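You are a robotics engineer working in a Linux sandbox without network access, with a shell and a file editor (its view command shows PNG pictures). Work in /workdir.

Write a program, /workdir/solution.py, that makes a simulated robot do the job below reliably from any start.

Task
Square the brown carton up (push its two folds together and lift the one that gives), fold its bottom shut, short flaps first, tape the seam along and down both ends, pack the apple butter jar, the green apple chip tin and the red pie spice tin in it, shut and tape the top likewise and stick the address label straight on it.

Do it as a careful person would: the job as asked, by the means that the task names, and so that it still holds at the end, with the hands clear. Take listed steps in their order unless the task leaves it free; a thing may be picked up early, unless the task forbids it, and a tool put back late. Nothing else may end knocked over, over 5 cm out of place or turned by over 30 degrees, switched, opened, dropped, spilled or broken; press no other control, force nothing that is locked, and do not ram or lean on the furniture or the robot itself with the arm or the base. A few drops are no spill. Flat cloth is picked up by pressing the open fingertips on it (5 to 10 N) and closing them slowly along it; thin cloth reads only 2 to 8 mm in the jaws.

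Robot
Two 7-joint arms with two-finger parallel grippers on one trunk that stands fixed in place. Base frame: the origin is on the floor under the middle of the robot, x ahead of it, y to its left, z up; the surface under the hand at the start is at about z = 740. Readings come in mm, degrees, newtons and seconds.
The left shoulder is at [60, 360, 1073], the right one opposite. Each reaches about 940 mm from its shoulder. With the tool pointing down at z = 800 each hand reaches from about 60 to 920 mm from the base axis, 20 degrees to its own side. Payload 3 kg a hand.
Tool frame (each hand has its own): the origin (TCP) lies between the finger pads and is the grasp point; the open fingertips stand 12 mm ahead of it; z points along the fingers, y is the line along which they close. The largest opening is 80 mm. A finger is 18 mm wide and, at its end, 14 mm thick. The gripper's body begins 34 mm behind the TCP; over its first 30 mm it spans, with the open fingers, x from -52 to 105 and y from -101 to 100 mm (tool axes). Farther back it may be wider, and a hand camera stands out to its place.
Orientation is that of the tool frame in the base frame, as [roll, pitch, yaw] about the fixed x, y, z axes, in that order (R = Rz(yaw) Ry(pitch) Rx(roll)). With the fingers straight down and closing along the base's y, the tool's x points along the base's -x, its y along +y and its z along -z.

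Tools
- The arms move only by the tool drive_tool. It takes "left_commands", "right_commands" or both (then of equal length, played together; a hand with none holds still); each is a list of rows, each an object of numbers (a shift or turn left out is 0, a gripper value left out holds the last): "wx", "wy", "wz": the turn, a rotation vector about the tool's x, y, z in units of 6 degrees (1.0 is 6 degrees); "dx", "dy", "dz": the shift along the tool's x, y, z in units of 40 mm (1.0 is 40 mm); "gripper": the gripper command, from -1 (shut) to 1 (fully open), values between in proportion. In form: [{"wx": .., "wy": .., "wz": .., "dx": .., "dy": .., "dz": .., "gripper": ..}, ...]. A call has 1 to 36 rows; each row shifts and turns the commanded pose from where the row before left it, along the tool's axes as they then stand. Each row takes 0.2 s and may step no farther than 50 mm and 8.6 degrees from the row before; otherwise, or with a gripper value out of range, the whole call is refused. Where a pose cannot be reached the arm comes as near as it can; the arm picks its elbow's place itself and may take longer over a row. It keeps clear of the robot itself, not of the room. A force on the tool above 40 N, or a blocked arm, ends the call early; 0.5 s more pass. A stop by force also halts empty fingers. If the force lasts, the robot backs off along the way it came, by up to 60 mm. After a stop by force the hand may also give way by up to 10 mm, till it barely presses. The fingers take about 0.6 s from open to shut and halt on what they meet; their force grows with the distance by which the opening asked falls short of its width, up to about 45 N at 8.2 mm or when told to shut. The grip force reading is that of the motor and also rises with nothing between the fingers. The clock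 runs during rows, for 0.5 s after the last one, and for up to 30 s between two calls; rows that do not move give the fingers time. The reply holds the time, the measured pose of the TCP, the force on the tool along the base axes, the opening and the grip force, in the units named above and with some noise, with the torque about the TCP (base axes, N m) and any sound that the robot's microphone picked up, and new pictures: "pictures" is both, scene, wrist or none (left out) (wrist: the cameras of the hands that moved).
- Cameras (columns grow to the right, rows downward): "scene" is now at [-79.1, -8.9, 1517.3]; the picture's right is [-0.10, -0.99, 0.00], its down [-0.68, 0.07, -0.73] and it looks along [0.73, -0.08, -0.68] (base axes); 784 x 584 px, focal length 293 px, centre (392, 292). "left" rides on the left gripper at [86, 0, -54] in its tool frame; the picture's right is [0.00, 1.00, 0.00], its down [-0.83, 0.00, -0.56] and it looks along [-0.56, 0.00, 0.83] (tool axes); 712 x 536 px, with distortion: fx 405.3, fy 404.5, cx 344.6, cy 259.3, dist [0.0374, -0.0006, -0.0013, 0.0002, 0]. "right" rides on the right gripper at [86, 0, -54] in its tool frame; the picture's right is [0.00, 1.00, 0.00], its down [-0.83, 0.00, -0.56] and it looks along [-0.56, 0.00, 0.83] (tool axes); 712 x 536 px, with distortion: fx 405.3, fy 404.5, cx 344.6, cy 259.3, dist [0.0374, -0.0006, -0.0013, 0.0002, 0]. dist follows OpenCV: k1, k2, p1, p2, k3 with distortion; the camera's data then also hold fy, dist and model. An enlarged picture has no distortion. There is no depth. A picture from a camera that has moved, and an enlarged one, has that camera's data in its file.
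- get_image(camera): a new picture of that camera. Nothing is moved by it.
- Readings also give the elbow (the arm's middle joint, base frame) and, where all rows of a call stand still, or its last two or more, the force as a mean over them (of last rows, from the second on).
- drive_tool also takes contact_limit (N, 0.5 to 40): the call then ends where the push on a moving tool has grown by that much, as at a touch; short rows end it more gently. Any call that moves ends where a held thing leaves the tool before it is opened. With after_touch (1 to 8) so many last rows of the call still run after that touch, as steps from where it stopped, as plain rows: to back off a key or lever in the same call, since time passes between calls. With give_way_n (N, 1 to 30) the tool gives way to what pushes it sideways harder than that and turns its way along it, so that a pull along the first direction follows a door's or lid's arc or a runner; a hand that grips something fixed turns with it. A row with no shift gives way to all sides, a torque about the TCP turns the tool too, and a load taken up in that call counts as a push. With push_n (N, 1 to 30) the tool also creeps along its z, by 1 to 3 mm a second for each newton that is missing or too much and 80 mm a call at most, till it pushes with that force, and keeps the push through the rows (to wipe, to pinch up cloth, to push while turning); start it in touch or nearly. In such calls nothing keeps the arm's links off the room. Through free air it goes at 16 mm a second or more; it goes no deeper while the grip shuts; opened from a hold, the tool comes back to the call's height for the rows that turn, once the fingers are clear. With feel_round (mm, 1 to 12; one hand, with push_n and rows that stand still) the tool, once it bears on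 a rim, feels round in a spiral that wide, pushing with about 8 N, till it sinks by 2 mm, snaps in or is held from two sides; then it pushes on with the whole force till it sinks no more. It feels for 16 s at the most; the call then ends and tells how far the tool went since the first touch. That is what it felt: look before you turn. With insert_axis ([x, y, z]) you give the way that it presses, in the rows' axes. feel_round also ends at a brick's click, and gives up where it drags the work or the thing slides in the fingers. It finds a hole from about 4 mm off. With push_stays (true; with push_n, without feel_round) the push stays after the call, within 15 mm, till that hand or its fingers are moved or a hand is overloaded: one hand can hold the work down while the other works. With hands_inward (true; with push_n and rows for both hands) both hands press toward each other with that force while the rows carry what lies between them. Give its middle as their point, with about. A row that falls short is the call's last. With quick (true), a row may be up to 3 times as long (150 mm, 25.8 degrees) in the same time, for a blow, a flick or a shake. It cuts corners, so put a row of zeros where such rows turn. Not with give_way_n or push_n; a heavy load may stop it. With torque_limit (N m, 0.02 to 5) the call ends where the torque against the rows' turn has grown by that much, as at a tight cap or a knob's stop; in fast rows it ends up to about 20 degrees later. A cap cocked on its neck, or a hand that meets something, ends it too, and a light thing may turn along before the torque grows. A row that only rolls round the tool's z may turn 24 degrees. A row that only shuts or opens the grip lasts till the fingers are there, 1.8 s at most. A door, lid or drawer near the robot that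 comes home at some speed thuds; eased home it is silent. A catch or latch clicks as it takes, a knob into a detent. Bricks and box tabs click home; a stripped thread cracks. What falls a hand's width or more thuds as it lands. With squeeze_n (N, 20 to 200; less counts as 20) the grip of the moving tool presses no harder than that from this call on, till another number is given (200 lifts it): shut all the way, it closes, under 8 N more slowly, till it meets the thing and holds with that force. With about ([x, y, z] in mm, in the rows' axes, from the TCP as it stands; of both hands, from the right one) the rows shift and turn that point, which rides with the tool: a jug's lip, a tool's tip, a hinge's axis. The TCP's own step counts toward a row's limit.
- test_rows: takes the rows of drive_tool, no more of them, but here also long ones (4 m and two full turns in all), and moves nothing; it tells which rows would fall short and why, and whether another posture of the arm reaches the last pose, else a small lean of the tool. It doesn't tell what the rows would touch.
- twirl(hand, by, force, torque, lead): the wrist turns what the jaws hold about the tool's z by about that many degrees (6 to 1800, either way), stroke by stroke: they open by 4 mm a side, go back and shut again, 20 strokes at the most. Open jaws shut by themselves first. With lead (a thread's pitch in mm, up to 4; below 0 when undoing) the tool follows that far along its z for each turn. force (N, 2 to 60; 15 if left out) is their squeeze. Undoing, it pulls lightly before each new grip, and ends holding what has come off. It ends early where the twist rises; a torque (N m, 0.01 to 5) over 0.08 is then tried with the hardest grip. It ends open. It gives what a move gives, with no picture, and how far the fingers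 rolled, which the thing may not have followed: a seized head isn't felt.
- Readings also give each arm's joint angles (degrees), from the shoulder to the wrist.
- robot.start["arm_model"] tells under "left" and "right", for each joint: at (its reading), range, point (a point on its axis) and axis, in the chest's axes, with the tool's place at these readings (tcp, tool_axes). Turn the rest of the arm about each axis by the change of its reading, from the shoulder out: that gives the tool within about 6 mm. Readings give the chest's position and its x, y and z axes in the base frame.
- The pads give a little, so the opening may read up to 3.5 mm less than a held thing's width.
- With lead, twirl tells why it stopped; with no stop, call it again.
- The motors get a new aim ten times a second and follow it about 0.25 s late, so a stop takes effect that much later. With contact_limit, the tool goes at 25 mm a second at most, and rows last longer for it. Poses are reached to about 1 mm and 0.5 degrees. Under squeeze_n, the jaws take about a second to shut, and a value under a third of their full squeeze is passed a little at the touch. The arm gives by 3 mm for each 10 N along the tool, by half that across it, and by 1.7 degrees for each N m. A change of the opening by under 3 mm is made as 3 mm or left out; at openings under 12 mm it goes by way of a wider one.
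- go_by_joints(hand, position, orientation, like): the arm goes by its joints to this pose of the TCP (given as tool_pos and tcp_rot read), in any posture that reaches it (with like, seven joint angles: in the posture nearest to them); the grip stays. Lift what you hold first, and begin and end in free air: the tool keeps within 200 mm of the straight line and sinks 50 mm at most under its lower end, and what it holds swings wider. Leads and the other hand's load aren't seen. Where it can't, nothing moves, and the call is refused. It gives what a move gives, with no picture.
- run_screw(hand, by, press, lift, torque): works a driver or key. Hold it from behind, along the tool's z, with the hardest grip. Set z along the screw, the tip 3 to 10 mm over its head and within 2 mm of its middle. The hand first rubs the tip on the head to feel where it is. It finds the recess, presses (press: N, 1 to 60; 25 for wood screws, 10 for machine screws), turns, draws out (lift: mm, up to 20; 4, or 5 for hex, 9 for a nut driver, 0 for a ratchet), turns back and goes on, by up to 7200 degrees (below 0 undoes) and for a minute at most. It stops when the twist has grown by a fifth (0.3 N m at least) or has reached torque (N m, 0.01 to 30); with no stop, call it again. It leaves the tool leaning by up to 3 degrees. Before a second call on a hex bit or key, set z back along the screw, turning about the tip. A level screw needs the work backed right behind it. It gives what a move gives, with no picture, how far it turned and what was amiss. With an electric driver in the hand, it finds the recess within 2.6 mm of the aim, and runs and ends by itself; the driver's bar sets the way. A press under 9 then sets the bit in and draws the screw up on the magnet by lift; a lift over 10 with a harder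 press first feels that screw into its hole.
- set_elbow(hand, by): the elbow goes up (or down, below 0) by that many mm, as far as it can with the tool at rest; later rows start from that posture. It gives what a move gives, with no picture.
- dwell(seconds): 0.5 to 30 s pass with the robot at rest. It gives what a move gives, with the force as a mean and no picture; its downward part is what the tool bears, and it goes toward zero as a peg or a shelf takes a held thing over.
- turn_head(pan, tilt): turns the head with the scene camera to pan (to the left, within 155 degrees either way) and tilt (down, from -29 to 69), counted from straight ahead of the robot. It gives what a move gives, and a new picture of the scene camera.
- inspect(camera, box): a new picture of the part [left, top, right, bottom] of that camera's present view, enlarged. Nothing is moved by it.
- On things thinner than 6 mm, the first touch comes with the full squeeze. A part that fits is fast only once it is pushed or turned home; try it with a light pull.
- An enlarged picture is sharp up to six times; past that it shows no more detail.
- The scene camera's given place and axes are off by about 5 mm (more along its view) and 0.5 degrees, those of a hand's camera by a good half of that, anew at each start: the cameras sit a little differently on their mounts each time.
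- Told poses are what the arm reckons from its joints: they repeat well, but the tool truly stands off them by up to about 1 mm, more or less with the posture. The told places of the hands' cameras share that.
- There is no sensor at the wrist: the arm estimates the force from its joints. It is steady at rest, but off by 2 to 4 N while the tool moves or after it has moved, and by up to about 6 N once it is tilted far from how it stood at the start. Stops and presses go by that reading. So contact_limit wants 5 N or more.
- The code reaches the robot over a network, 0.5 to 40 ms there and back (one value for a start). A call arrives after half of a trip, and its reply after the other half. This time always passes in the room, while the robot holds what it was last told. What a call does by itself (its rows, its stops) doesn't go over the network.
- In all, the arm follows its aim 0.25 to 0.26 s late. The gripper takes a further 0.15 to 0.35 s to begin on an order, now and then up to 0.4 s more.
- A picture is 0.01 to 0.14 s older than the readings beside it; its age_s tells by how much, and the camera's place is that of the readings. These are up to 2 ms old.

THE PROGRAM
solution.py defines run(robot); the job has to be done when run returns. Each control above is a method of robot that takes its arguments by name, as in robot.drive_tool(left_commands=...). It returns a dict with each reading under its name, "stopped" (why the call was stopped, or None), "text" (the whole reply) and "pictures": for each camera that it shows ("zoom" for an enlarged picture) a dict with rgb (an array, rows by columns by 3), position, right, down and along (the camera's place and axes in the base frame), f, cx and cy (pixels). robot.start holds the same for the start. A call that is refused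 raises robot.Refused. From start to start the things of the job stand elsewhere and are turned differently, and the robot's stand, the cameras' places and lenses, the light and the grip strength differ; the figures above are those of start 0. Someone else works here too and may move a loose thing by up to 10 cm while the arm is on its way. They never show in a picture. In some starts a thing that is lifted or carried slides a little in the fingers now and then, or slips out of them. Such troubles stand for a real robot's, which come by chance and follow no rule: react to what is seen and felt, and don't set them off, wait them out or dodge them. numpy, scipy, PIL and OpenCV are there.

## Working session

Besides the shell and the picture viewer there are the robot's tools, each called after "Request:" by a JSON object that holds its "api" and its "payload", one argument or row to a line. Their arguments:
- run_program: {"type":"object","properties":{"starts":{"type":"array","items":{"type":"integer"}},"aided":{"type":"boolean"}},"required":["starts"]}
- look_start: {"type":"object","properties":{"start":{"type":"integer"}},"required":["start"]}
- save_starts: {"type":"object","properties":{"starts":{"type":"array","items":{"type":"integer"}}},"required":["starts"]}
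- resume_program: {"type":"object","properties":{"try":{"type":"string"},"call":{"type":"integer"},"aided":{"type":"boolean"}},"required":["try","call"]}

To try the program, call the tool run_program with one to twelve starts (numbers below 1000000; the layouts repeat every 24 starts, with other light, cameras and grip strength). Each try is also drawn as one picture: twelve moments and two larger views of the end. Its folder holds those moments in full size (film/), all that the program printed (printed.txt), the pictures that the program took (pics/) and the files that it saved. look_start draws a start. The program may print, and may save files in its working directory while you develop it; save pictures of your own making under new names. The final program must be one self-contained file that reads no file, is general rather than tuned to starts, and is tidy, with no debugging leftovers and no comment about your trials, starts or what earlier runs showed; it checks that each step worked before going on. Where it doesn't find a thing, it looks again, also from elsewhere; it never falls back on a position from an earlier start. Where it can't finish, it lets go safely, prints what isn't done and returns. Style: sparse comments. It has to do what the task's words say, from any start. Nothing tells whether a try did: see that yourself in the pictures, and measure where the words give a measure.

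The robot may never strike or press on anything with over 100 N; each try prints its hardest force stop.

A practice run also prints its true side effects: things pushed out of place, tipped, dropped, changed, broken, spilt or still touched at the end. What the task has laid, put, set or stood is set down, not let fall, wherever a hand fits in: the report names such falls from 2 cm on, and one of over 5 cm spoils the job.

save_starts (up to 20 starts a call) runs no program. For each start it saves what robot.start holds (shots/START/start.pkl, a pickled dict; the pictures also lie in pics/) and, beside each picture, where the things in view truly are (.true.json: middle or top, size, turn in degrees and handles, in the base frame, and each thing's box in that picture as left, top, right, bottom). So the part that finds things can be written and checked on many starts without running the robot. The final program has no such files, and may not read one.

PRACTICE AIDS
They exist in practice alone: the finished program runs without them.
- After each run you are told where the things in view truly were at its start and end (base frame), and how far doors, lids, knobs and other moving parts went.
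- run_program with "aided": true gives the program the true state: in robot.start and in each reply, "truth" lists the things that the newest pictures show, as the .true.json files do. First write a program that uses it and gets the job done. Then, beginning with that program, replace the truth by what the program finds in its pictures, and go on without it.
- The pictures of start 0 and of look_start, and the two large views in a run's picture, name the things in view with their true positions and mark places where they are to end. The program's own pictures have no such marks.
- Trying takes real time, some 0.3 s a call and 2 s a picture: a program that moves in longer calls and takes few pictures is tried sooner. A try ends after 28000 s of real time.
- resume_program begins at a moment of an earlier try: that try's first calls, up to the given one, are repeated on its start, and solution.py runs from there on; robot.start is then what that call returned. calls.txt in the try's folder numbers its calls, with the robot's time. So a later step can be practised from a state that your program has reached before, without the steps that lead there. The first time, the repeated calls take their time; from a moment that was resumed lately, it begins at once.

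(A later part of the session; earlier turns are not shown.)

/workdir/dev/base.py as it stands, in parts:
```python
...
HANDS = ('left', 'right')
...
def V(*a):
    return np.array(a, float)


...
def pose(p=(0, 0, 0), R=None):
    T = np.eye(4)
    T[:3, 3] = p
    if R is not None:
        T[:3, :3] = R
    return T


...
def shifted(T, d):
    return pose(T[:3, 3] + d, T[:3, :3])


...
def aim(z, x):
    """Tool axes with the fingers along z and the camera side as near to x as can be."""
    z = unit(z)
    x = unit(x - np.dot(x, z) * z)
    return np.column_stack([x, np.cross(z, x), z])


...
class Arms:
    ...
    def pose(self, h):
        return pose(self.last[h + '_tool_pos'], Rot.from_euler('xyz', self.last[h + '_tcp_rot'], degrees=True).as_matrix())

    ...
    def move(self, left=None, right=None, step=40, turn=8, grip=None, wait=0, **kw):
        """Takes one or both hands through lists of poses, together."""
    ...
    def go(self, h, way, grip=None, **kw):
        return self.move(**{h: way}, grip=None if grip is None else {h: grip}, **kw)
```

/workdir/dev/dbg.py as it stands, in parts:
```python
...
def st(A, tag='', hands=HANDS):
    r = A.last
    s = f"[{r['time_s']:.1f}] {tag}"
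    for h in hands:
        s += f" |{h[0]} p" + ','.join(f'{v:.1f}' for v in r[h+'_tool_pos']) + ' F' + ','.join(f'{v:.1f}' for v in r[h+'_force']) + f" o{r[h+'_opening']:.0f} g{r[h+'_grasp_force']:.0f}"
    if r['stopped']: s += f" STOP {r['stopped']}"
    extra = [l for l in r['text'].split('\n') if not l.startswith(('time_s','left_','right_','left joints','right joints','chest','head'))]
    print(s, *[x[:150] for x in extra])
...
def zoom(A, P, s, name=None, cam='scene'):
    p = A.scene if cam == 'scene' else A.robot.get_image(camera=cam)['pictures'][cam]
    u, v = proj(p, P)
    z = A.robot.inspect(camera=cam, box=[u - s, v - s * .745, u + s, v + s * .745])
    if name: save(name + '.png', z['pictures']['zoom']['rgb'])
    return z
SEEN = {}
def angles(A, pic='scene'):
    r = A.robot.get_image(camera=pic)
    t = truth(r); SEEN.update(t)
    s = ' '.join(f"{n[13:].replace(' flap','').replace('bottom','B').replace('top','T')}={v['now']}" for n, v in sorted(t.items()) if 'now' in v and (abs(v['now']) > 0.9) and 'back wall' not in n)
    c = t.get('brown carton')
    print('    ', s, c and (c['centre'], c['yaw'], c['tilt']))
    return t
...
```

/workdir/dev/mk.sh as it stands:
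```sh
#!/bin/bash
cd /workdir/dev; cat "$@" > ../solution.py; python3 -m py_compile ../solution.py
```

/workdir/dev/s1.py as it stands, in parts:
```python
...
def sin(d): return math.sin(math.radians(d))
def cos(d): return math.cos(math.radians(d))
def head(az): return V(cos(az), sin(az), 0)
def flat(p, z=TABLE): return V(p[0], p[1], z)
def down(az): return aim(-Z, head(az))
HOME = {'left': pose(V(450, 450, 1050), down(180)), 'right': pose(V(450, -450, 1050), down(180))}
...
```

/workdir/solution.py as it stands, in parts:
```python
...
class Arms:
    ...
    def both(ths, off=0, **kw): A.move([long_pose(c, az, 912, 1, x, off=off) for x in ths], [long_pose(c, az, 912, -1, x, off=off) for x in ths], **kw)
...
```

```bash
cd /workdir
cat > dev/s2.py <<'E'

def touching(R, point, n, half=14):
    """Pose with axes R whose fingertips touch, at point, a face with the outward normal n."""
    s = np.clip(R.T @ -n / .2, -1, 1)
    return pose(point - R @ V(9 * s[0], half * s[1], 12), R)

def true_box(A, up=1):
    t = angles(A); c = t['brown carton']
    phi = (SEEN.get('brown carton left wall') or SEEN.get('brown carton right wall'))['now']
    return flat(V(*c['centre']) + 72 * head(c['yaw'] + up * phi)), c['yaw']

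def fold_short(A, h, c, az, H, most=110):
    s = 1 if h == 'left' else -1
    inward, side = s * head(az), s * head(az + 90)
    hinge = flat(c, H - 4) - 102 * inward + 27 * side
    def edge(th, dz):
        lean = 0 if h == 'left' else np.interp(th, [0, 70], [10, 0])
        R = aim(-cos(lean) * Z + sin(lean) * head(az), side)
        return pose(hinge + 70 * sin(th) * inward + (71.5 * cos(th) + 1.75 * sin(th) + dz) * Z - 12 * R[:, 2], R)
    A.go(h, [edge(0, 80), edge(0, 10)], grip=0)
    A.go(h, [edge(x, -np.interp(x, [0, 30], [2.5, 1])) for x in np.linspace(0, most, 12)], step=6, wait=3); st(A, 'folded', [h]); angles(A)
    A.go(h, [edge(x, 2) for x in np.linspace(most, 50, 5)] + [edge(50, 15)], step=10)
    A.go(h, [edge(50, 110), HOME[h]])

def long_pose(c, az, H, s, th, r=48, off=0, tilt=42):
    i = -s * head(az + 90)
    d, n = sin(th) * i + cos(th) * Z, -cos(th) * i + sin(th) * Z
    R = aim(sin(tilt) * i - cos(tilt) * Z, -i)
    return touching(R, flat(c, H) - 72 * i + r * d + (1.75 + off) * n, n, 0)

def fold_long(A, c, az, H, start=-15):
    b = head(az + 90)
    def hold(z): return pose(flat(c, H - 4 + z + 12) + 33 * b, down(az + 90))
    def arc(s, a0, a1, **kw): return [long_pose(c, az, H, s, x, **kw) for x in np.linspace(a0, a1, 9)]
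    R0 = long_pose(c, az, H, -1, start)
    A.move([hold(150), hold(55)], [shifted(R0, 100 * Z - 60 * b), shifted(R0, -25 * b)], grip={'left': 80, 'right': 50})
    A.go('left', hold(-1), step=8, wait=1); st(A, 'holding short'); angles(A)
    A.go('right', arc(-1, start, 40), step=7); st(A, 'r40'); angles(A)
    A.go('right', arc(-1, 45, 90), step=7); st(A, 'r90'); angles(A)
    zoom(A, flat(c, H), 110, 'q0')
    L0 = long_pose(c, az, H, 1, start)
    A.go('left', [hold(30), hold(100)], step=20)
    A.go('left', [shifted(L0, 110 * Z + 30 * b), shifted(L0, 20 * b)], grip=50); angles(A)
    A.go('left', arc(1, start, 90), step=7, wait=3); st(A, 'l90'); angles(A)
    zoom(A, flat(c, H), 110, 'q1')
    A.move(arc(1, 90, 35), arc(-1, 90, 35), step=12); angles(A)
    A.move(*[[shifted(A.aimed[h], 90 * Z + 60 * s * b), HOME[h]] for h, s in zip(HANDS, (1, -1))])
E
cat > dev/r.py <<'E'
def run(robot):
    A = Arms(robot)
    A.scene = robot.get_image(camera='scene')['pictures']['scene']
    c, az = true_box(A); fold_short(A, 'left', c, az, 912)
    c, az = true_box(A); fold_short(A, 'right', c, az, 912)
    c, az = true_box(A); fold_long(A, c, az, 912)
    c, az = true_box(A); print(c, az)
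    zoom(A, flat(c, 900), 110, 'q2')
E
dev/mk.sh base.py dbg.py s1.py s2.py r.py
```

```text
(no output)
```

Request:
{"api": "resume_program", "payload": {
  "try": "018_start3",
  "call": 63,
  "aided": true
}}

```text
start 3: the program ran to its end; ended at 188 s after 34 calls; force stops 3, the hardest at 52 N; side effects: none; picture: runs/021_start3/film.png
truly, at the start (base frame, mm): brown carton middle [680.0, 110.0, 742.0], turned -90.0 degrees; apple butter jar middle [656.0, 328.0, 773.0], turned -22.0 degrees; brown carton inside top [635.0, 110.0, 813.0], turned -90.0 degrees; green apple chip tin middle [789.0, 412.0, 775.0], turned -95.0 degrees; red pie spice tin middle [800.0, 318.0, 767.0], turned -48.0 degrees; address label middle [600.0, -240.0, 815.0], turned -90.0 degrees; label feeder middle [626.0, -240.0, 777.0], turned -90.0 degrees; brown carton right bottom flap middle [598.0, -60.0, 744.0], turned to -0.0 degrees (shut 90.0, open 0.0); brown carton back bottom flap middle [594.0, -30.0, 751.0], turned to 0.0 degrees (shut 90.0, open 0.0); brown carton right wall middle [680.0, -60.0, 744.0], turned to 2.0 degrees (shut 90.0, open 0.0); brown carton back wall middle [680.0, -30.0, 751.0], turned to 178.0 degrees (shut 90.0, open 0.0); brown carton right top flap middle [762.0, -60.0, 744.0], turned to -0.0 degrees (shut 90.0, open 0.0); brown carton back top flap middle [766.0, -30.0, 751.0], turned to 0.0 degrees (shut 90.0, open 0.0); red tape gun middle [729.0, -376.0, 769.0], turned 10.0 degrees; brown carton front bottom flap middle [594.0, 110.0, 742.0], turned to 0.0 degrees (shut 90.0, open 0.0); brown carton left bottom flap middle [598.0, 140.0, 748.0], turned to 0.0 degrees (shut 90.0, open 0.0)
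truly, at the end (base frame, mm): brown carton middle [626.0, 77.0, 861.0], turned -24.0 degrees; apple butter jar middle [700.0, 559.0, 773.0], turned -22.0 degrees; brown carton inside top [655.0, 143.0, 906.0], turned -24.0 degrees; green apple chip tin middle [789.0, 412.0, 775.0], turned -95.0 degrees; red pie spice tin middle [800.0, 509.0, 767.0], turned -49.0 degrees; address label middle [600.0, -240.0, 815.0], turned -90.0 degrees; brown carton left bottom flap middle [592.0, 172.0, 921.0], turned to 68.3 degrees (shut 90.0, open 0.0); brown carton left wall middle [561.0, 185.0, 861.0], turned to 91.0 degrees (shut 90.0, open 0.0); brown carton back bottom flap middle [682.0, 209.0, 948.0], turned to 0.6 degrees (shut 90.0, open 0.0); brown carton back wall middle [682.0, 210.0, 861.0], turned to 89.0 degrees (shut 90.0, open 0.0); label feeder middle [626.0, -240.0, 777.0], turned -90.0 degrees; brown carton left top flap middle [561.0, 185.0, 779.0], turned to 0.0 degrees (shut 90.0, open 0.0); red tape gun middle [729.0, -376.0, 769.0], turned 10.0 degrees; brown carton front bottom flap middle [627.0, 78.0, 948.0], turned to 1.3 degrees (shut 90.0, open 0.0); brown carton back top flap middle [682.0, 210.0, 775.0], turned to -0.1 degrees (shut 90.0, open 0.0)
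truly, parts that move: brown carton right bottom flap turns from 90 (shut) to 0 (open) degrees: -0 at the start, -0 to 65.9 on the way, 35.4 at the end; brown carton back bottom flap turns from 90 (shut) to 0 (open) degrees: 0 at the start, -0.3 to 7.7 on the way, 0.6 at the end; brown carton right wall turns from 90 (shut) to 0 (open) degrees: 2 at the start, 2 to 92.6 on the way, 91.1 at the end; brown carton back wall turns from 90 (shut) to 0 (open) degrees: 178 at the start, 87.4 to 178 on the way, 89 at the end; brown carton right top flap turns from 90 (shut) to 0 (open) degrees: -0 at the start, -0 to -0 on the way, -0 at the end; brown carton back top flap turns from 90 (shut) to 0 (open) degrees: 0 at the start, -0.3 to 5.6 on the way, -0.1 at the end; brown carton front bottom flap turns from 90 (shut) to 0 (open) degrees: 0 at the start, -0.4 to 7.5 on the way, 1.3 at the end; brown carton left bottom flap turns from 90 (shut) to 0 (open) degrees: 0 at the start, 0 to 123 on the way, 68.3 at the end
1.4 front T=1.0 left B=112.4 left wall=88.0 right wall=88.0 ([579.0, 49.0, 861.0], -20.0, 90)
     back T=1.2 left B=60.5 left wall=87.7 ([576.0, 49.0, 861.0], -21.0, 90)
[153.5] folded |r p627.2,80.9,909.8 F-5.3,-2.0,23.9 o0 g22
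     back T=2.6 left B=75.0 left wall=88.0 right B=65.9 right wall=88.0 ([601.0, 40.0, 873.0], -20.0, 90)
     back T=1.2 left B=60.4 left wall=88.0 ([586.0, 44.0, 861.0], -21.0, 90)
[166.9] holding short |l p624.7,140.2,922.6 F-4.4,1.9,11.1 o78 g0 |r p569.4,-8.4,961.0 F2.2,-2.4,-0.5 o50 g0
     front T=1.4 left B=123.0 left wall=88.2 right B=65.6 right wall=88.2 ([600.0, 38.0, 872.0], -21.0, 90)
[169.9] r40 |l p625.7,142.2,920.5 F-0.3,3.6,6.3 o80 g0 |r p594.8,55.9,955.5 F-0.6,-7.3,0.2 o50 g0
     back T=3.1 front B=7.5 left B=93.3 left wall=87.2 right B=50.4 right wall=87.2 ([616.0, 60.0, 861.0], -21.0, 90)
[173.7] r90 |l p628.0,146.8,921.4 F2.7,13.4,7.9 o79 g0 |r p605.9,79.7,928.7 F-4.4,-16.5,1.0 o50 g0
     back B=7.7 back T=5.6 front T=-1.5 left B=90.3 left wall=92.6 right B=50.4 right wall=92.6 ([638.0, 85.0, 861.0], -22.0, 90)
   !! stopped: stopped in row 9 (left hand): the force on the tool passed its limit at 43 N (the readings are from after the stop); the commanded pose is now the measured one
     back T=1.0 left B=68.4 left wall=90.3 right B=35.4 right wall=90.3 ([639.0, 106.0, 864.0], -22.0, 91)
   !! stopped: stopped in row 12 (left hand): the force on the tool passed its limit at 50 N (the readings are from after the stop); the commanded pose is now the measured one
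[181.6] l90 |l p646.1,187.4,966.3 F-0.6,-0.1,4.2 o50 g0 |r p606.4,72.8,927.3 F0.9,-1.6,0.0 o50 g0 STOP stopped in row 12 (left hand): the force on the tool passed its limit at 50 N (the readings are from after the stop); the commanded pose is now the measured one stops so far: 2, the hardest at 50 N stopped in row 12 (left hand): the force on the tool passed its limit at 50 N (the readings are from after the stop); the commanded pose is now the me
     back B=4.0 front B=1.5 left B=68.3 left wall=91.2 right B=35.4 right wall=91.2 ([630.0, 81.0, 861.0], -23.0, 90)
   !! stopped: stopped in row 4 (left hand): the force on the tool passed its limit at 52 N (the readings are from after the stop); the commanded pose is now the measured one
     back B=1.0 front B=1.3 left B=68.3 left wall=91.1 right B=35.4 right wall=91.1 ([626.0, 77.0, 861.0], -24.0, 90)
     front B=1.3 left B=68.3 left wall=91.0 ([626.0, 77.0, 861.0], -24.0, 90)
[654.1 143.3 740. ] -24.0
```

```bash
cd /workdir; ls runs | tail -5; ls runs/021_start3 runs/021_start3/pics
```

```text
017_start3
018_start3
019_start3
020_start3
021_start3
runs/021_start3:
calls.txt
film
film.png
pics
printed.txt
q0.png
q1.png
q2.png
solution.py

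runs/021_start3/pics:
082_zoom.json
082_zoom.png
083_scene.json
083_scene.png
084_scene.json
084_scene.png
089_scene.json
089_scene.png
092_scene.json
092_scene.png
096_scene.json
096_scene.png
099_scene.json
099_scene.png
102_scene.json
102_scene.png
104_scene.json
104_scene.png
106_scene.json
106_scene.png
107_zoom.json
107_zoom.png
110_scene.json
110_scene.png
112_scene.json
112_scene.png
113_zoom.json
113_zoom.png
115_scene.json
115_scene.png
117_scene.json
117_scene.png
118_zoom.json
118_zoom.png
```

```bash
cd /workdir; cat dev/base.py dev/dbg.py
```

```text
import math
import numpy as np
import cv2
from scipy.spatial.transform import Rotation as Rot

X, Y, Z = np.eye(3)
HANDS = ('left', 'right')
GIVE = 0.45


def V(*a):
    return np.array(a, float)


def unit(v):
    v = np.asarray(v, float)
    return v / np.linalg.norm(v)


def rot(axis, deg):
    return Rot.from_rotvec(unit(axis) * math.radians(deg)).as_matrix()


def pose(p=(0, 0, 0), R=None):
    T = np.eye(4)
    T[:3, 3] = p
    if R is not None:
        T[:3, :3] = R
    return T


def inv(T):
    return pose(-T[:3, :3].T @ T[:3, 3], T[:3, :3].T)


def at(T, p):
    return np.asarray(p, float) @ T[:3, :3].T + T[:3, 3]


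def shifted(T, d):
    return pose(T[:3, 3] + d, T[:3, :3])


def turned(T, point, axis, deg):
    R = rot(axis, deg)
    return pose(point + R @ (T[:3, 3] - point), R @ T[:3, :3])


def aim(z, x):
    """Tool axes with the fingers along z and the camera side as near to x as can be."""
    z = unit(z)
    x = unit(x - np.dot(x, z) * z)
    return np.column_stack([x, np.cross(z, x), z])


def gap(A, B):
    return (np.linalg.norm(A[:3, 3] - B[:3, 3]),
            math.degrees(Rot.from_matrix(A[:3, :3].T @ B[:3, :3]).magnitude()))


def between(A, B, t):
    w = Rot.from_matrix(A[:3, :3].T @ B[:3, :3]).as_rotvec()
    return pose(A[:3, 3] + t * (B[:3, 3] - A[:3, 3]), A[:3, :3] @ Rot.from_rotvec(w * t).as_matrix())


def jaw(mm):
    return float(np.clip(mm / 40 - 1, -1, 1))


class Arms:
    def __init__(self, robot):
        self.robot = robot
        self.last = robot.start
        self.aimed = {h: self.pose(h) for h in HANDS}

    def pose(self, h):
        return pose(self.last[h + '_tool_pos'], Rot.from_euler('xyz', self.last[h + '_tcp_rot'], degrees=True).as_matrix())

    def force(self, h):
        return V(*self.last[h + '_force'])

    def opening(self, h):
        return self.last[h + '_opening']

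    def joints(self, h):
        return V(*self.last[h + '_joint angles'])

    def call(self, name, **kw):
        self.last = getattr(self.robot, name)(**kw)
        return self.last

    def move(self, left=None, right=None, step=40, turn=8, grip=None, wait=0, **kw):
        """Takes one or both hands through lists of poses, together."""
        ways = {h: [w] if isinstance(w, np.ndarray) else list(w) for h, w in zip(HANDS, (left, right)) if w is not None}
        grip = grip or {}
        for h in grip:
            ways.setdefault(h, [])
        legs = max(len(w) for w in ways.values())
        now = {h: self.aimed[h] for h in ways}
        rows = {h: [] for h in ways}
        for i in range(legs):
            goal = {h: w[i] if i < len(w) else now[h] for h, w in ways.items()}
            n = max(max(d / step, a / turn) for d, a in (gap(now[h], goal[h]) for h in ways))
            n = max(1, math.ceil(n - 1e-6))
            for h in ways:
                prev = now[h]
                for k in range(1, n + 1):
                    nxt = between(now[h], goal[h], k / n)
                    D = inv(prev) @ nxt
                    w = Rot.from_matrix(D[:3, :3]).as_rotvec(degrees=True) / 6
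                    rows[h].append(dict(zip(('dx', 'dy', 'dz', 'wx', 'wy', 'wz'), map(float, [*D[:3, 3] / 40, *w]))))
                    prev = nxt
                now[h] = goal[h]
        for h in ways:
            rows[h] += [{'dx': 0.0} for _ in range(max(wait, 0 if legs else 1))]
            if h in grip:
                rows[h][0]['gripper'] = jaw(grip[h])
        total = len(next(iter(rows.values())))
        for i in range(0, total, 36):
            r = self.call('drive_tool', **{h + '_commands': rows[h][i:i + 36] for h in ways}, **kw)
            if r['stopped']:
                break
        for h in ways:
            self.aimed[h] = self.pose(h) if r['stopped'] else now[h]
            if 'push_n' in kw and not r['stopped']:
                along = now[h][:3, 2]
                depth = (self.pose(h)[:3, 3] - now[h][:3, 3]) @ along + GIVE * kw['push_n']
                self.aimed[h] = shifted(now[h], depth * along)
        return r

    def sync(self, *hands):
        for h in hands or HANDS:
            self.aimed[h] = self.pose(h)

    def go(self, h, way, grip=None, **kw):
        return self.move(**{h: way}, grip=None if grip is None else {h: grip}, **kw)

np.set_printoptions(precision=1, suppress=True, linewidth=200)
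def st(A, tag='', hands=HANDS):
    r = A.last
    s = f"[{r['time_s']:.1f}] {tag}"
    for h in hands:
        s += f" |{h[0]} p" + ','.join(f'{v:.1f}' for v in r[h+'_tool_pos']) + ' F' + ','.join(f'{v:.1f}' for v in r[h+'_force']) + f" o{r[h+'_opening']:.0f} g{r[h+'_grasp_force']:.0f}"
    if r['stopped']: s += f" STOP {r['stopped']}"
    extra = [l for l in r['text'].split('\n') if not l.startswith(('time_s','left_','right_','left joints','right joints','chest','head'))]
    print(s, *[x[:150] for x in extra])
def truth(r):
    return {t['name']: t for t in r.get('truth', [])}
def look_pose(campos, target, up):
    """tool pose whose camera sits at campos and looks at target; up = picture up"""
    a = unit(target - campos); d = -unit(up - np.dot(up, a) * a); r = np.cross(d, a)
    C = np.column_stack([r, d, a])
    Ct = np.column_stack([[0, 1, 0], unit([-.828, 0, -.561]), unit([-.561, 0, .828])])
    R = C @ Ct.T
    return pose(campos - R @ V(86, 0, -54), R)
def save(name, img):
    cv2.imwrite(name, np.ascontiguousarray(img[..., ::-1]))
def proj(p, P):
    d = np.array(P, float) - p['position']; z = d @ p['along']
    return p['cx'] + p['f'] * (d @ p['right']) / z, p['cy'] + p['f'] * (d @ p['down']) / z
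def zoom(A, P, s, name=None, cam='scene'):
    p = A.scene if cam == 'scene' else A.robot.get_image(camera=cam)['pictures'][cam]
    u, v = proj(p, P)
    z = A.robot.inspect(camera=cam, box=[u - s, v - s * .745, u + s, v + s * .745])
    if name: save(name + '.png', z['pictures']['zoom']['rgb'])
    return z
SEEN = {}
def angles(A, pic='scene'):
    r = A.robot.get_image(camera=pic)
    t = truth(r); SEEN.update(t)
    s = ' '.join(f"{n[13:].replace(' flap','').replace('bottom','B').replace('top','T')}={v['now']}" for n, v in sorted(t.items()) if 'now' in v and (abs(v['now']) > 0.9) and 'back wall' not in n)
    c = t.get('brown carton')
    print('    ', s, c and (c['centre'], c['yaw'], c['tilt']))
    return t
def mean_force(A, tag='', hands=HANDS):
    A.call('dwell', seconds=.5); st(A, tag, hands)

_move = Arms.move
def _logged(self, *a, **k):
    r = _move(self, *a, **k)
    if r['stopped'] and 'contact_limit' not in k: print('   !! stopped:', r['stopped'][:160])
    elif 'short' in r['text'] or 'reach' in r['text']: print('   !! text:', [l for l in r['text'].split('\n') if 'short' in l or 'reach' in l][0][:200])
    return r
Arms.move = _logged
```

```bash
cd /workdir; cat dev/s1.py dev/s2.py dev/r.py dev/r_full.py
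```

```text
TABLE = 740
def sin(d): return math.sin(math.radians(d))
def cos(d): return math.cos(math.radians(d))
def head(az): return V(cos(az), sin(az), 0)
def flat(p, z=TABLE): return V(p[0], p[1], z)
def down(az): return aim(-Z, head(az))
HOME = {'left': pose(V(450, 450, 1050), down(180)), 'right': pose(V(450, -450, 1050), down(180))}

def park(A, p, height, q):
    z = TABLE + height - 18
    T, U = pose(flat(p, z), down(180)), pose(flat(q, z + 1), down(180))
    A.go('left', [shifted(T, 120 * Z), shifted(T, 40 * Z)], grip=80)
    A.go('left', T, step=15)
    A.move(grip={'left': 0}, wait=2)
    A.go('left', [shifted(T, 100 * Z), shifted(U, 100 * Z), shifted(U, 15 * Z)], step=30)
    A.go('left', U, step=5)
    A.move(grip={'left': 80}, wait=1)
    A.go('left', shifted(U, 120 * Z))

def drag(A, m, yaw, m2, yaw2):
    T = pose(flat(m, 751 + 12), down(yaw - 90))
    A.go('left', [shifted(T, 120 * Z), shifted(T, 10 * Z)], grip=80)
    A.go('left', shifted(T, -6 * Z), step=4)
    A.move(left=[], wait=4, push_n=12); st(A, 'pressed', ['left'])
    A.aimed['left'] = A.pose('left'); z = A.aimed['left'][2, 3]
    A.go('left', [A.aimed['left']] * 3 + [pose(flat(m2, z), down(yaw2 - 90))], step=12, turn=4, push_n=12); st(A, 'dragged', ['left'])
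    mean_force(A, 'after', ['left'])
    A.aimed['left'] = A.pose('left')
    A.go('left', shifted(A.aimed['left'], 120 * Z), wait=2); A.sync('left')

def square(A, c, e):
    f = np.cross(Z, e)
    G = 36
    def ltip(u, z, tilt=0):
        R = aim(rot(f, -tilt) @ -Z, -e)
        return pose(c + u * e + z * Z - R @ V(-9, 0, 12), R)
    def rtip(u, z, tilt=20, side=-1):
        R = aim(rot(f, tilt) @ -Z, -f)
        return pose(c + u * e + z * Z - R @ V(0, side * G / 2, 12), R)
    def where(h, tip):
        p = at(A.pose(h), tip) - c
        return p @ e, p[2]
    A.move(ltip(-114, 130), rtip(254, 130), grip={'left': 45, 'right': G})
    A.move(ltip(-114, 15), rtip(254, 20), step=30)
    A.move(ltip(-114, 1.5), rtip(254, 6), step=6, wait=2)
    f0 = (A.force('left') - A.force('right')) @ -e / 2
    s = 12
    for _ in range(8):
        A.move(ltip(-114 + s, 1.5), rtip(254 - s, 6), step=3, wait=2)
        F = (A.force('left') - A.force('right')) @ -e / 2 - f0
        if F > 30: break
        s += min(8, (33 - F) * .42)
    ul, ur = where('left', V(-9, 0, 12))[0], where('right', V(0, -G / 2, 12))[0]
    give = ((-114 + s) - ul + ur - (254 - s)) / 2
    def pair(w, pre, tau=0, tl=0):
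        L = ltip(ul + 140 * (1 - cos(w)) - 4 * sin(w) + 200 * (1 - cos(tau)) + pre, 1.5 + 200 * sin(tau), tl)
        R = rtip(ur - pre, max(6, 140 * sin(w) - 1))
        return L, R
    def follow(legs, **kw):
        P = [pair(*l) for l in legs]
        A.move([p[0] for p in P], [p[1] for p in P], **kw)
    follow([(6, give), (10, give), (14, give * .8), (20, give * .45)], step=5)
    follow([(30, 4), (40, 2), (48, 1), (54, 1, 2, 14), (62, 1, 4, 27), (72, 0, 7, 38), (80, 0, 7, 40), (88, 0, 7, 40)], step=7, turn=4); st(A, 'open'); angles(A)
    A.move(right=[A.aimed['right']] * 4 + [shifted(A.aimed['right'], -15 * e)], step=4, push_n=17, push_stays=True)
    L = A.aimed['left']
    A.move(left=[shifted(L, -15 * e), shifted(L, -45 * e + 20 * Z)], step=8)
    A.move(left=[shifted(L, -110 * e + 130 * Z), HOME['left']])
    A.move(right=shifted(A.aimed['right'], -25 * e), step=5, push_n=14); st(A, 'pushed', ['right']); angles(A)
    u, z = where('right', V(0, G / 2, 12))
    u0 = u - 140 * cos(104)
    def top(p, z0, tilt): return rtip(u0 + 140 * cos(p), 140 * sin(p) + z0, tilt, 1)
    A.move(right=[top(p, z0, t) for p, z0, t in ((110, 5, 14), (117, 4, 8), (125, 4, 4), (133, 4, 4))], step=7)
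    A.move(right=[], wait=8, push_n=9, push_stays=True); st(A, 'stop', ['right']); angles(A)
    A.call('dwell', seconds=15)
    u, z = where('right', V(0, G / 2, 12)); print(u, z)
    u0, z0 = u - 140 * cos(135), z - 140 * sin(135)
    A.move(right=[top(p, z0 - 2, 4) for p in (128, 120, 112, 105, 97, 90)] + [top(90, z0 + 12, 4)], step=7); angles(A)
    A.move(right=[top(90, z0 + 90, 4), HOME['right']], wait=2); A.sync()

def stand_up(A, c, e, to, az):
    f = np.cross(Z, e)
    hinge = c - 51 * f + 145 * Z
    R = aim(cos(20) * f - sin(20) * Z, -e)
    T = pose(hinge - 47 * R[:, 2], R)
    A.go('left', [shifted(T, -70 * R[:, 2] + 70 * Z), shifted(T, -55 * R[:, 2])], grip=78)
    A.go('left', T, step=15)
    A.move(grip={'left': 0}, wait=3); st(A, 'pinched', ['left']); angles(A)
    U = pose(flat(to + 72 * head(az), TABLE + 219), down(az + 90))
    mid = pose(flat(c, TABLE + 290), down(90))
    A.go('left', [shifted(T, 50 * Z), between(shifted(T, 130 * Z), mid, .5), mid, shifted(U, 60 * Z)], step=25, turn=6); st(A, 'hang', ['left']); angles(A)
    zoom(A, U[:3, 3] - 100 * Z, 110, 'q0')
    A.go('left', U, step=8, wait=2); st(A, 'down', ['left']); angles(A)

def touching(R, point, n, half=14):
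    """Pose with axes R whose fingertips touch, at point, a face with the outward normal n."""
    s = np.clip(R.T @ -n / .2, -1, 1)
    return pose(point - R @ V(9 * s[0], half * s[1], 12), R)

def true_box(A, up=1):
    t = angles(A); c = t['brown carton']
    phi = (SEEN.get('brown carton left wall') or SEEN.get('brown carton right wall'))['now']
    return flat(V(*c['centre']) + 72 * head(c['yaw'] + up * phi)), c['yaw']

def fold_short(A, h, c, az, H, most=110):
    s = 1 if h == 'left' else -1
    inward, side = s * head(az), s * head(az + 90)
    hinge = flat(c, H - 4) - 102 * inward + 27 * side
    def edge(th, dz):
        lean = 0 if h == 'left' else np.interp(th, [0, 70], [10, 0])
        R = aim(-cos(lean) * Z + sin(lean) * head(az), side)
        return pose(hinge + 70 * sin(th) * inward + (71.5 * cos(th) + 1.75 * sin(th) + dz) * Z - 12 * R[:, 2], R)
    A.go(h, [edge(0, 80), edge(0, 10)], grip=0)
    A.go(h, [edge(x, -np.interp(x, [0, 30], [2.5, 1])) for x in np.linspace(0, most, 12)], step=6, wait=3); st(A, 'folded', [h]); angles(A)
    A.go(h, [edge(x, 2) for x in np.linspace(most, 50, 5)] + [edge(50, 15)], step=10)
    A.go(h, [edge(50, 110), HOME[h]])

def long_pose(c, az, H, s, th, r=48, off=0, tilt=42):
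    i = -s * head(az + 90)
    d, n = sin(th) * i + cos(th) * Z, -cos(th) * i + sin(th) * Z
    R = aim(sin(tilt) * i - cos(tilt) * Z, -i)
    return touching(R, flat(c, H) - 72 * i + r * d + (1.75 + off) * n, n, 0)

def fold_long(A, c, az, H, start=-15):
    b = head(az + 90)
    def hold(z): return pose(flat(c, H - 4 + z + 12) + 33 * b, down(az + 90))
    def arc(s, a0, a1, **kw): return [long_pose(c, az, H, s, x, **kw) for x in np.linspace(a0, a1, 9)]
    R0 = long_pose(c, az, H, -1, start)
    A.move([hold(150), hold(55)], [shifted(R0, 100 * Z - 60 * b), shifted(R0, -25 * b)], grip={'left': 80, 'right': 50})
    A.go('left', hold(-1), step=8, wait=1); st(A, 'holding short'); angles(A)
    A.go('right', arc(-1, start, 40), step=7); st(A, 'r40'); angles(A)
    A.go('right', arc(-1, 45, 90), step=7); st(A, 'r90'); angles(A)
    zoom(A, flat(c, H), 110, 'q0')
    L0 = long_pose(c, az, H, 1, start)
    A.go('left', [hold(30), hold(100)], step=20)
    A.go('left', [shifted(L0, 110 * Z + 30 * b), shifted(L0, 20 * b)], grip=50); angles(A)
    A.go('left', arc(1, start, 90), step=7, wait=3); st(A, 'l90'); angles(A)
    zoom(A, flat(c, H), 110, 'q1')
    A.move(arc(1, 90, 35), arc(-1, 90, 35), step=12); angles(A)
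    A.move(*[[shifted(A.aimed[h], 90 * Z + 60 * s * b), HOME[h]] for h, s in zip(HANDS, (1, -1))])
def run(robot):
    A = Arms(robot)
    A.scene = robot.get_image(camera='scene')['pictures']['scene']
    c, az = true_box(A); fold_short(A, 'left', c, az, 912)
    c, az = true_box(A); fold_short(A, 'right', c, az, 912)
    c, az = true_box(A); fold_long(A, c, az, 912)
    c, az = true_box(A); print(c, az)
    zoom(A, flat(c, 900), 110, 'q2')
def run(robot):
    A = Arms(robot)
    A.move(HOME['left'], HOME['right'])
    A.scene = robot.get_image(camera='scene')['pictures']['scene']
    t = angles(A)
    park(A, t['red pie spice tin']['centre'], 55, V(800, 510, 0))
    park(A, t['apple butter jar']['centre'], 66, V(700, 560, 0))
    c = V(*t['brown carton']['centre']); yaw = t['brown carton']['yaw']
    drag(A, c + 70 * head(yaw), yaw, V(610, -180 + 135 + 170, 0), -90)
    A.move(HOME['left'])
    t = angles(A)['brown carton']
    square(A, flat(t['centre']), head(t['yaw']))
    angles(A)
    zoom(A, V(610, 50, 800), 90, 'q2')
```

```bash
cd /workdir; cat runs/021_start3/printed.txt | cut -c1-220; cat mont.py; python3 mont.py v/m.png 4 400 runs/021_start3/pics/0{84,89,92,96,99}_scene.png runs/021_start3/q0.png runs/021_start3/q1.png runs/021_start3/q2.png
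```

```text
     left wall=87.4 ([580.0, 46.0, 861.0], -20.0, 90)
[135.8] folded |l p582.8,150.1,899.9 F1.8,-0.4,13.5 o0 g21
     back T=1.4 front T=1.0 left B=112.4 left wall=88.0 right wall=88.0 ([579.0, 49.0, 861.0], -20.0, 90)
     back T=1.2 left B=60.5 left wall=87.7 ([576.0, 49.0, 861.0], -21.0, 90)
[153.5] folded |r p627.2,80.9,909.8 F-5.3,-2.0,23.9 o0 g22
     back T=2.6 left B=75.0 left wall=88.0 right B=65.9 right wall=88.0 ([601.0, 40.0, 873.0], -20.0, 90)
     back T=1.2 left B=60.4 left wall=88.0 ([586.0, 44.0, 861.0], -21.0, 90)
[166.9] holding short |l p624.7,140.2,922.6 F-4.4,1.9,11.1 o78 g0 |r p569.4,-8.4,961.0 F2.2,-2.4,-0.5 o50 g0
     front T=1.4 left B=123.0 left wall=88.2 right B=65.6 right wall=88.2 ([600.0, 38.0, 872.0], -21.0, 90)
[169.9] r40 |l p625.7,142.2,920.5 F-0.3,3.6,6.3 o80 g0 |r p594.8,55.9,955.5 F-0.6,-7.3,0.2 o50 g0
     back T=3.1 front B=7.5 left B=93.3 left wall=87.2 right B=50.4 right wall=87.2 ([616.0, 60.0, 861.0], -21.0, 90)
[173.7] r90 |l p628.0,146.8,921.4 F2.7,13.4,7.9 o79 g0 |r p605.9,79.7,928.7 F-4.4,-16.5,1.0 o50 g0
     back B=7.7 back T=5.6 front T=-1.5 left B=90.3 left wall=92.6 right B=50.4 right wall=92.6 ([638.0, 85.0, 861.0], -22.0, 90)
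   !! stopped: stopped in row 9 (left hand): the force on the tool passed its limit at 43 N (the readings are from after the stop); the commanded pose is now the measured one
     back T=1.0 left B=68.4 left wall=90.3 right B=35.4 right wall=90.3 ([639.0, 106.0, 864.0], -22.0, 91)
   !! stopped: stopped in row 12 (left hand): the force on the tool passed its limit at 50 N (the readings are from after the stop); the commanded pose is now the measured one
[181.6] l90 |l p646.1,187.4,966.3 F-0.6,-0.1,4.2 o50 g0 |r p606.4,72.8,927.3 F0.9,-1.6,0.0 o50 g0 STOP stopped in row 12 (left hand): the force on the tool passed its limit at 50 N (the readings are from after the stop);
     back B=4.0 front B=1.5 left B=68.3 left wall=91.2 right B=35.4 right wall=91.2 ([630.0, 81.0, 861.0], -23.0, 90)
   !! stopped: stopped in row 4 (left hand): the force on the tool passed its limit at 52 N (the readings are from after the stop); the commanded pose is now the measured one
     back B=1.0 front B=1.3 left B=68.3 left wall=91.1 right B=35.4 right wall=91.1 ([626.0, 77.0, 861.0], -24.0, 90)
     front B=1.3 left B=68.3 left wall=91.0 ([626.0, 77.0, 861.0], -24.0, 90)
[654.1 143.3 740. ] -24.0
import sys
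from PIL import Image, ImageDraw
import os
# usage: mont.py out cols width files...
out,cols,w=sys.argv[1],int(sys.argv[2]),int(sys.argv[3]); fs=sys.argv[4:]
h=int(w*.75); rows=(len(fs)+cols-1)//cols
im=Image.new('RGB',(cols*w,rows*h))
for i,f in enumerate(fs):
    a=Image.open(f).convert('RGB'); s=min(w/a.width,h/a.height); a=a.resize((int(a.width*s),int(a.height*s)),Image.LANCZOS)
    ImageDraw.Draw(a).text((3,3),os.path.basename(f)[:-4],fill=(255,255,0))
    im.paste(a,((i%cols)*w,(i//cols)*h))
im.save(out)
```

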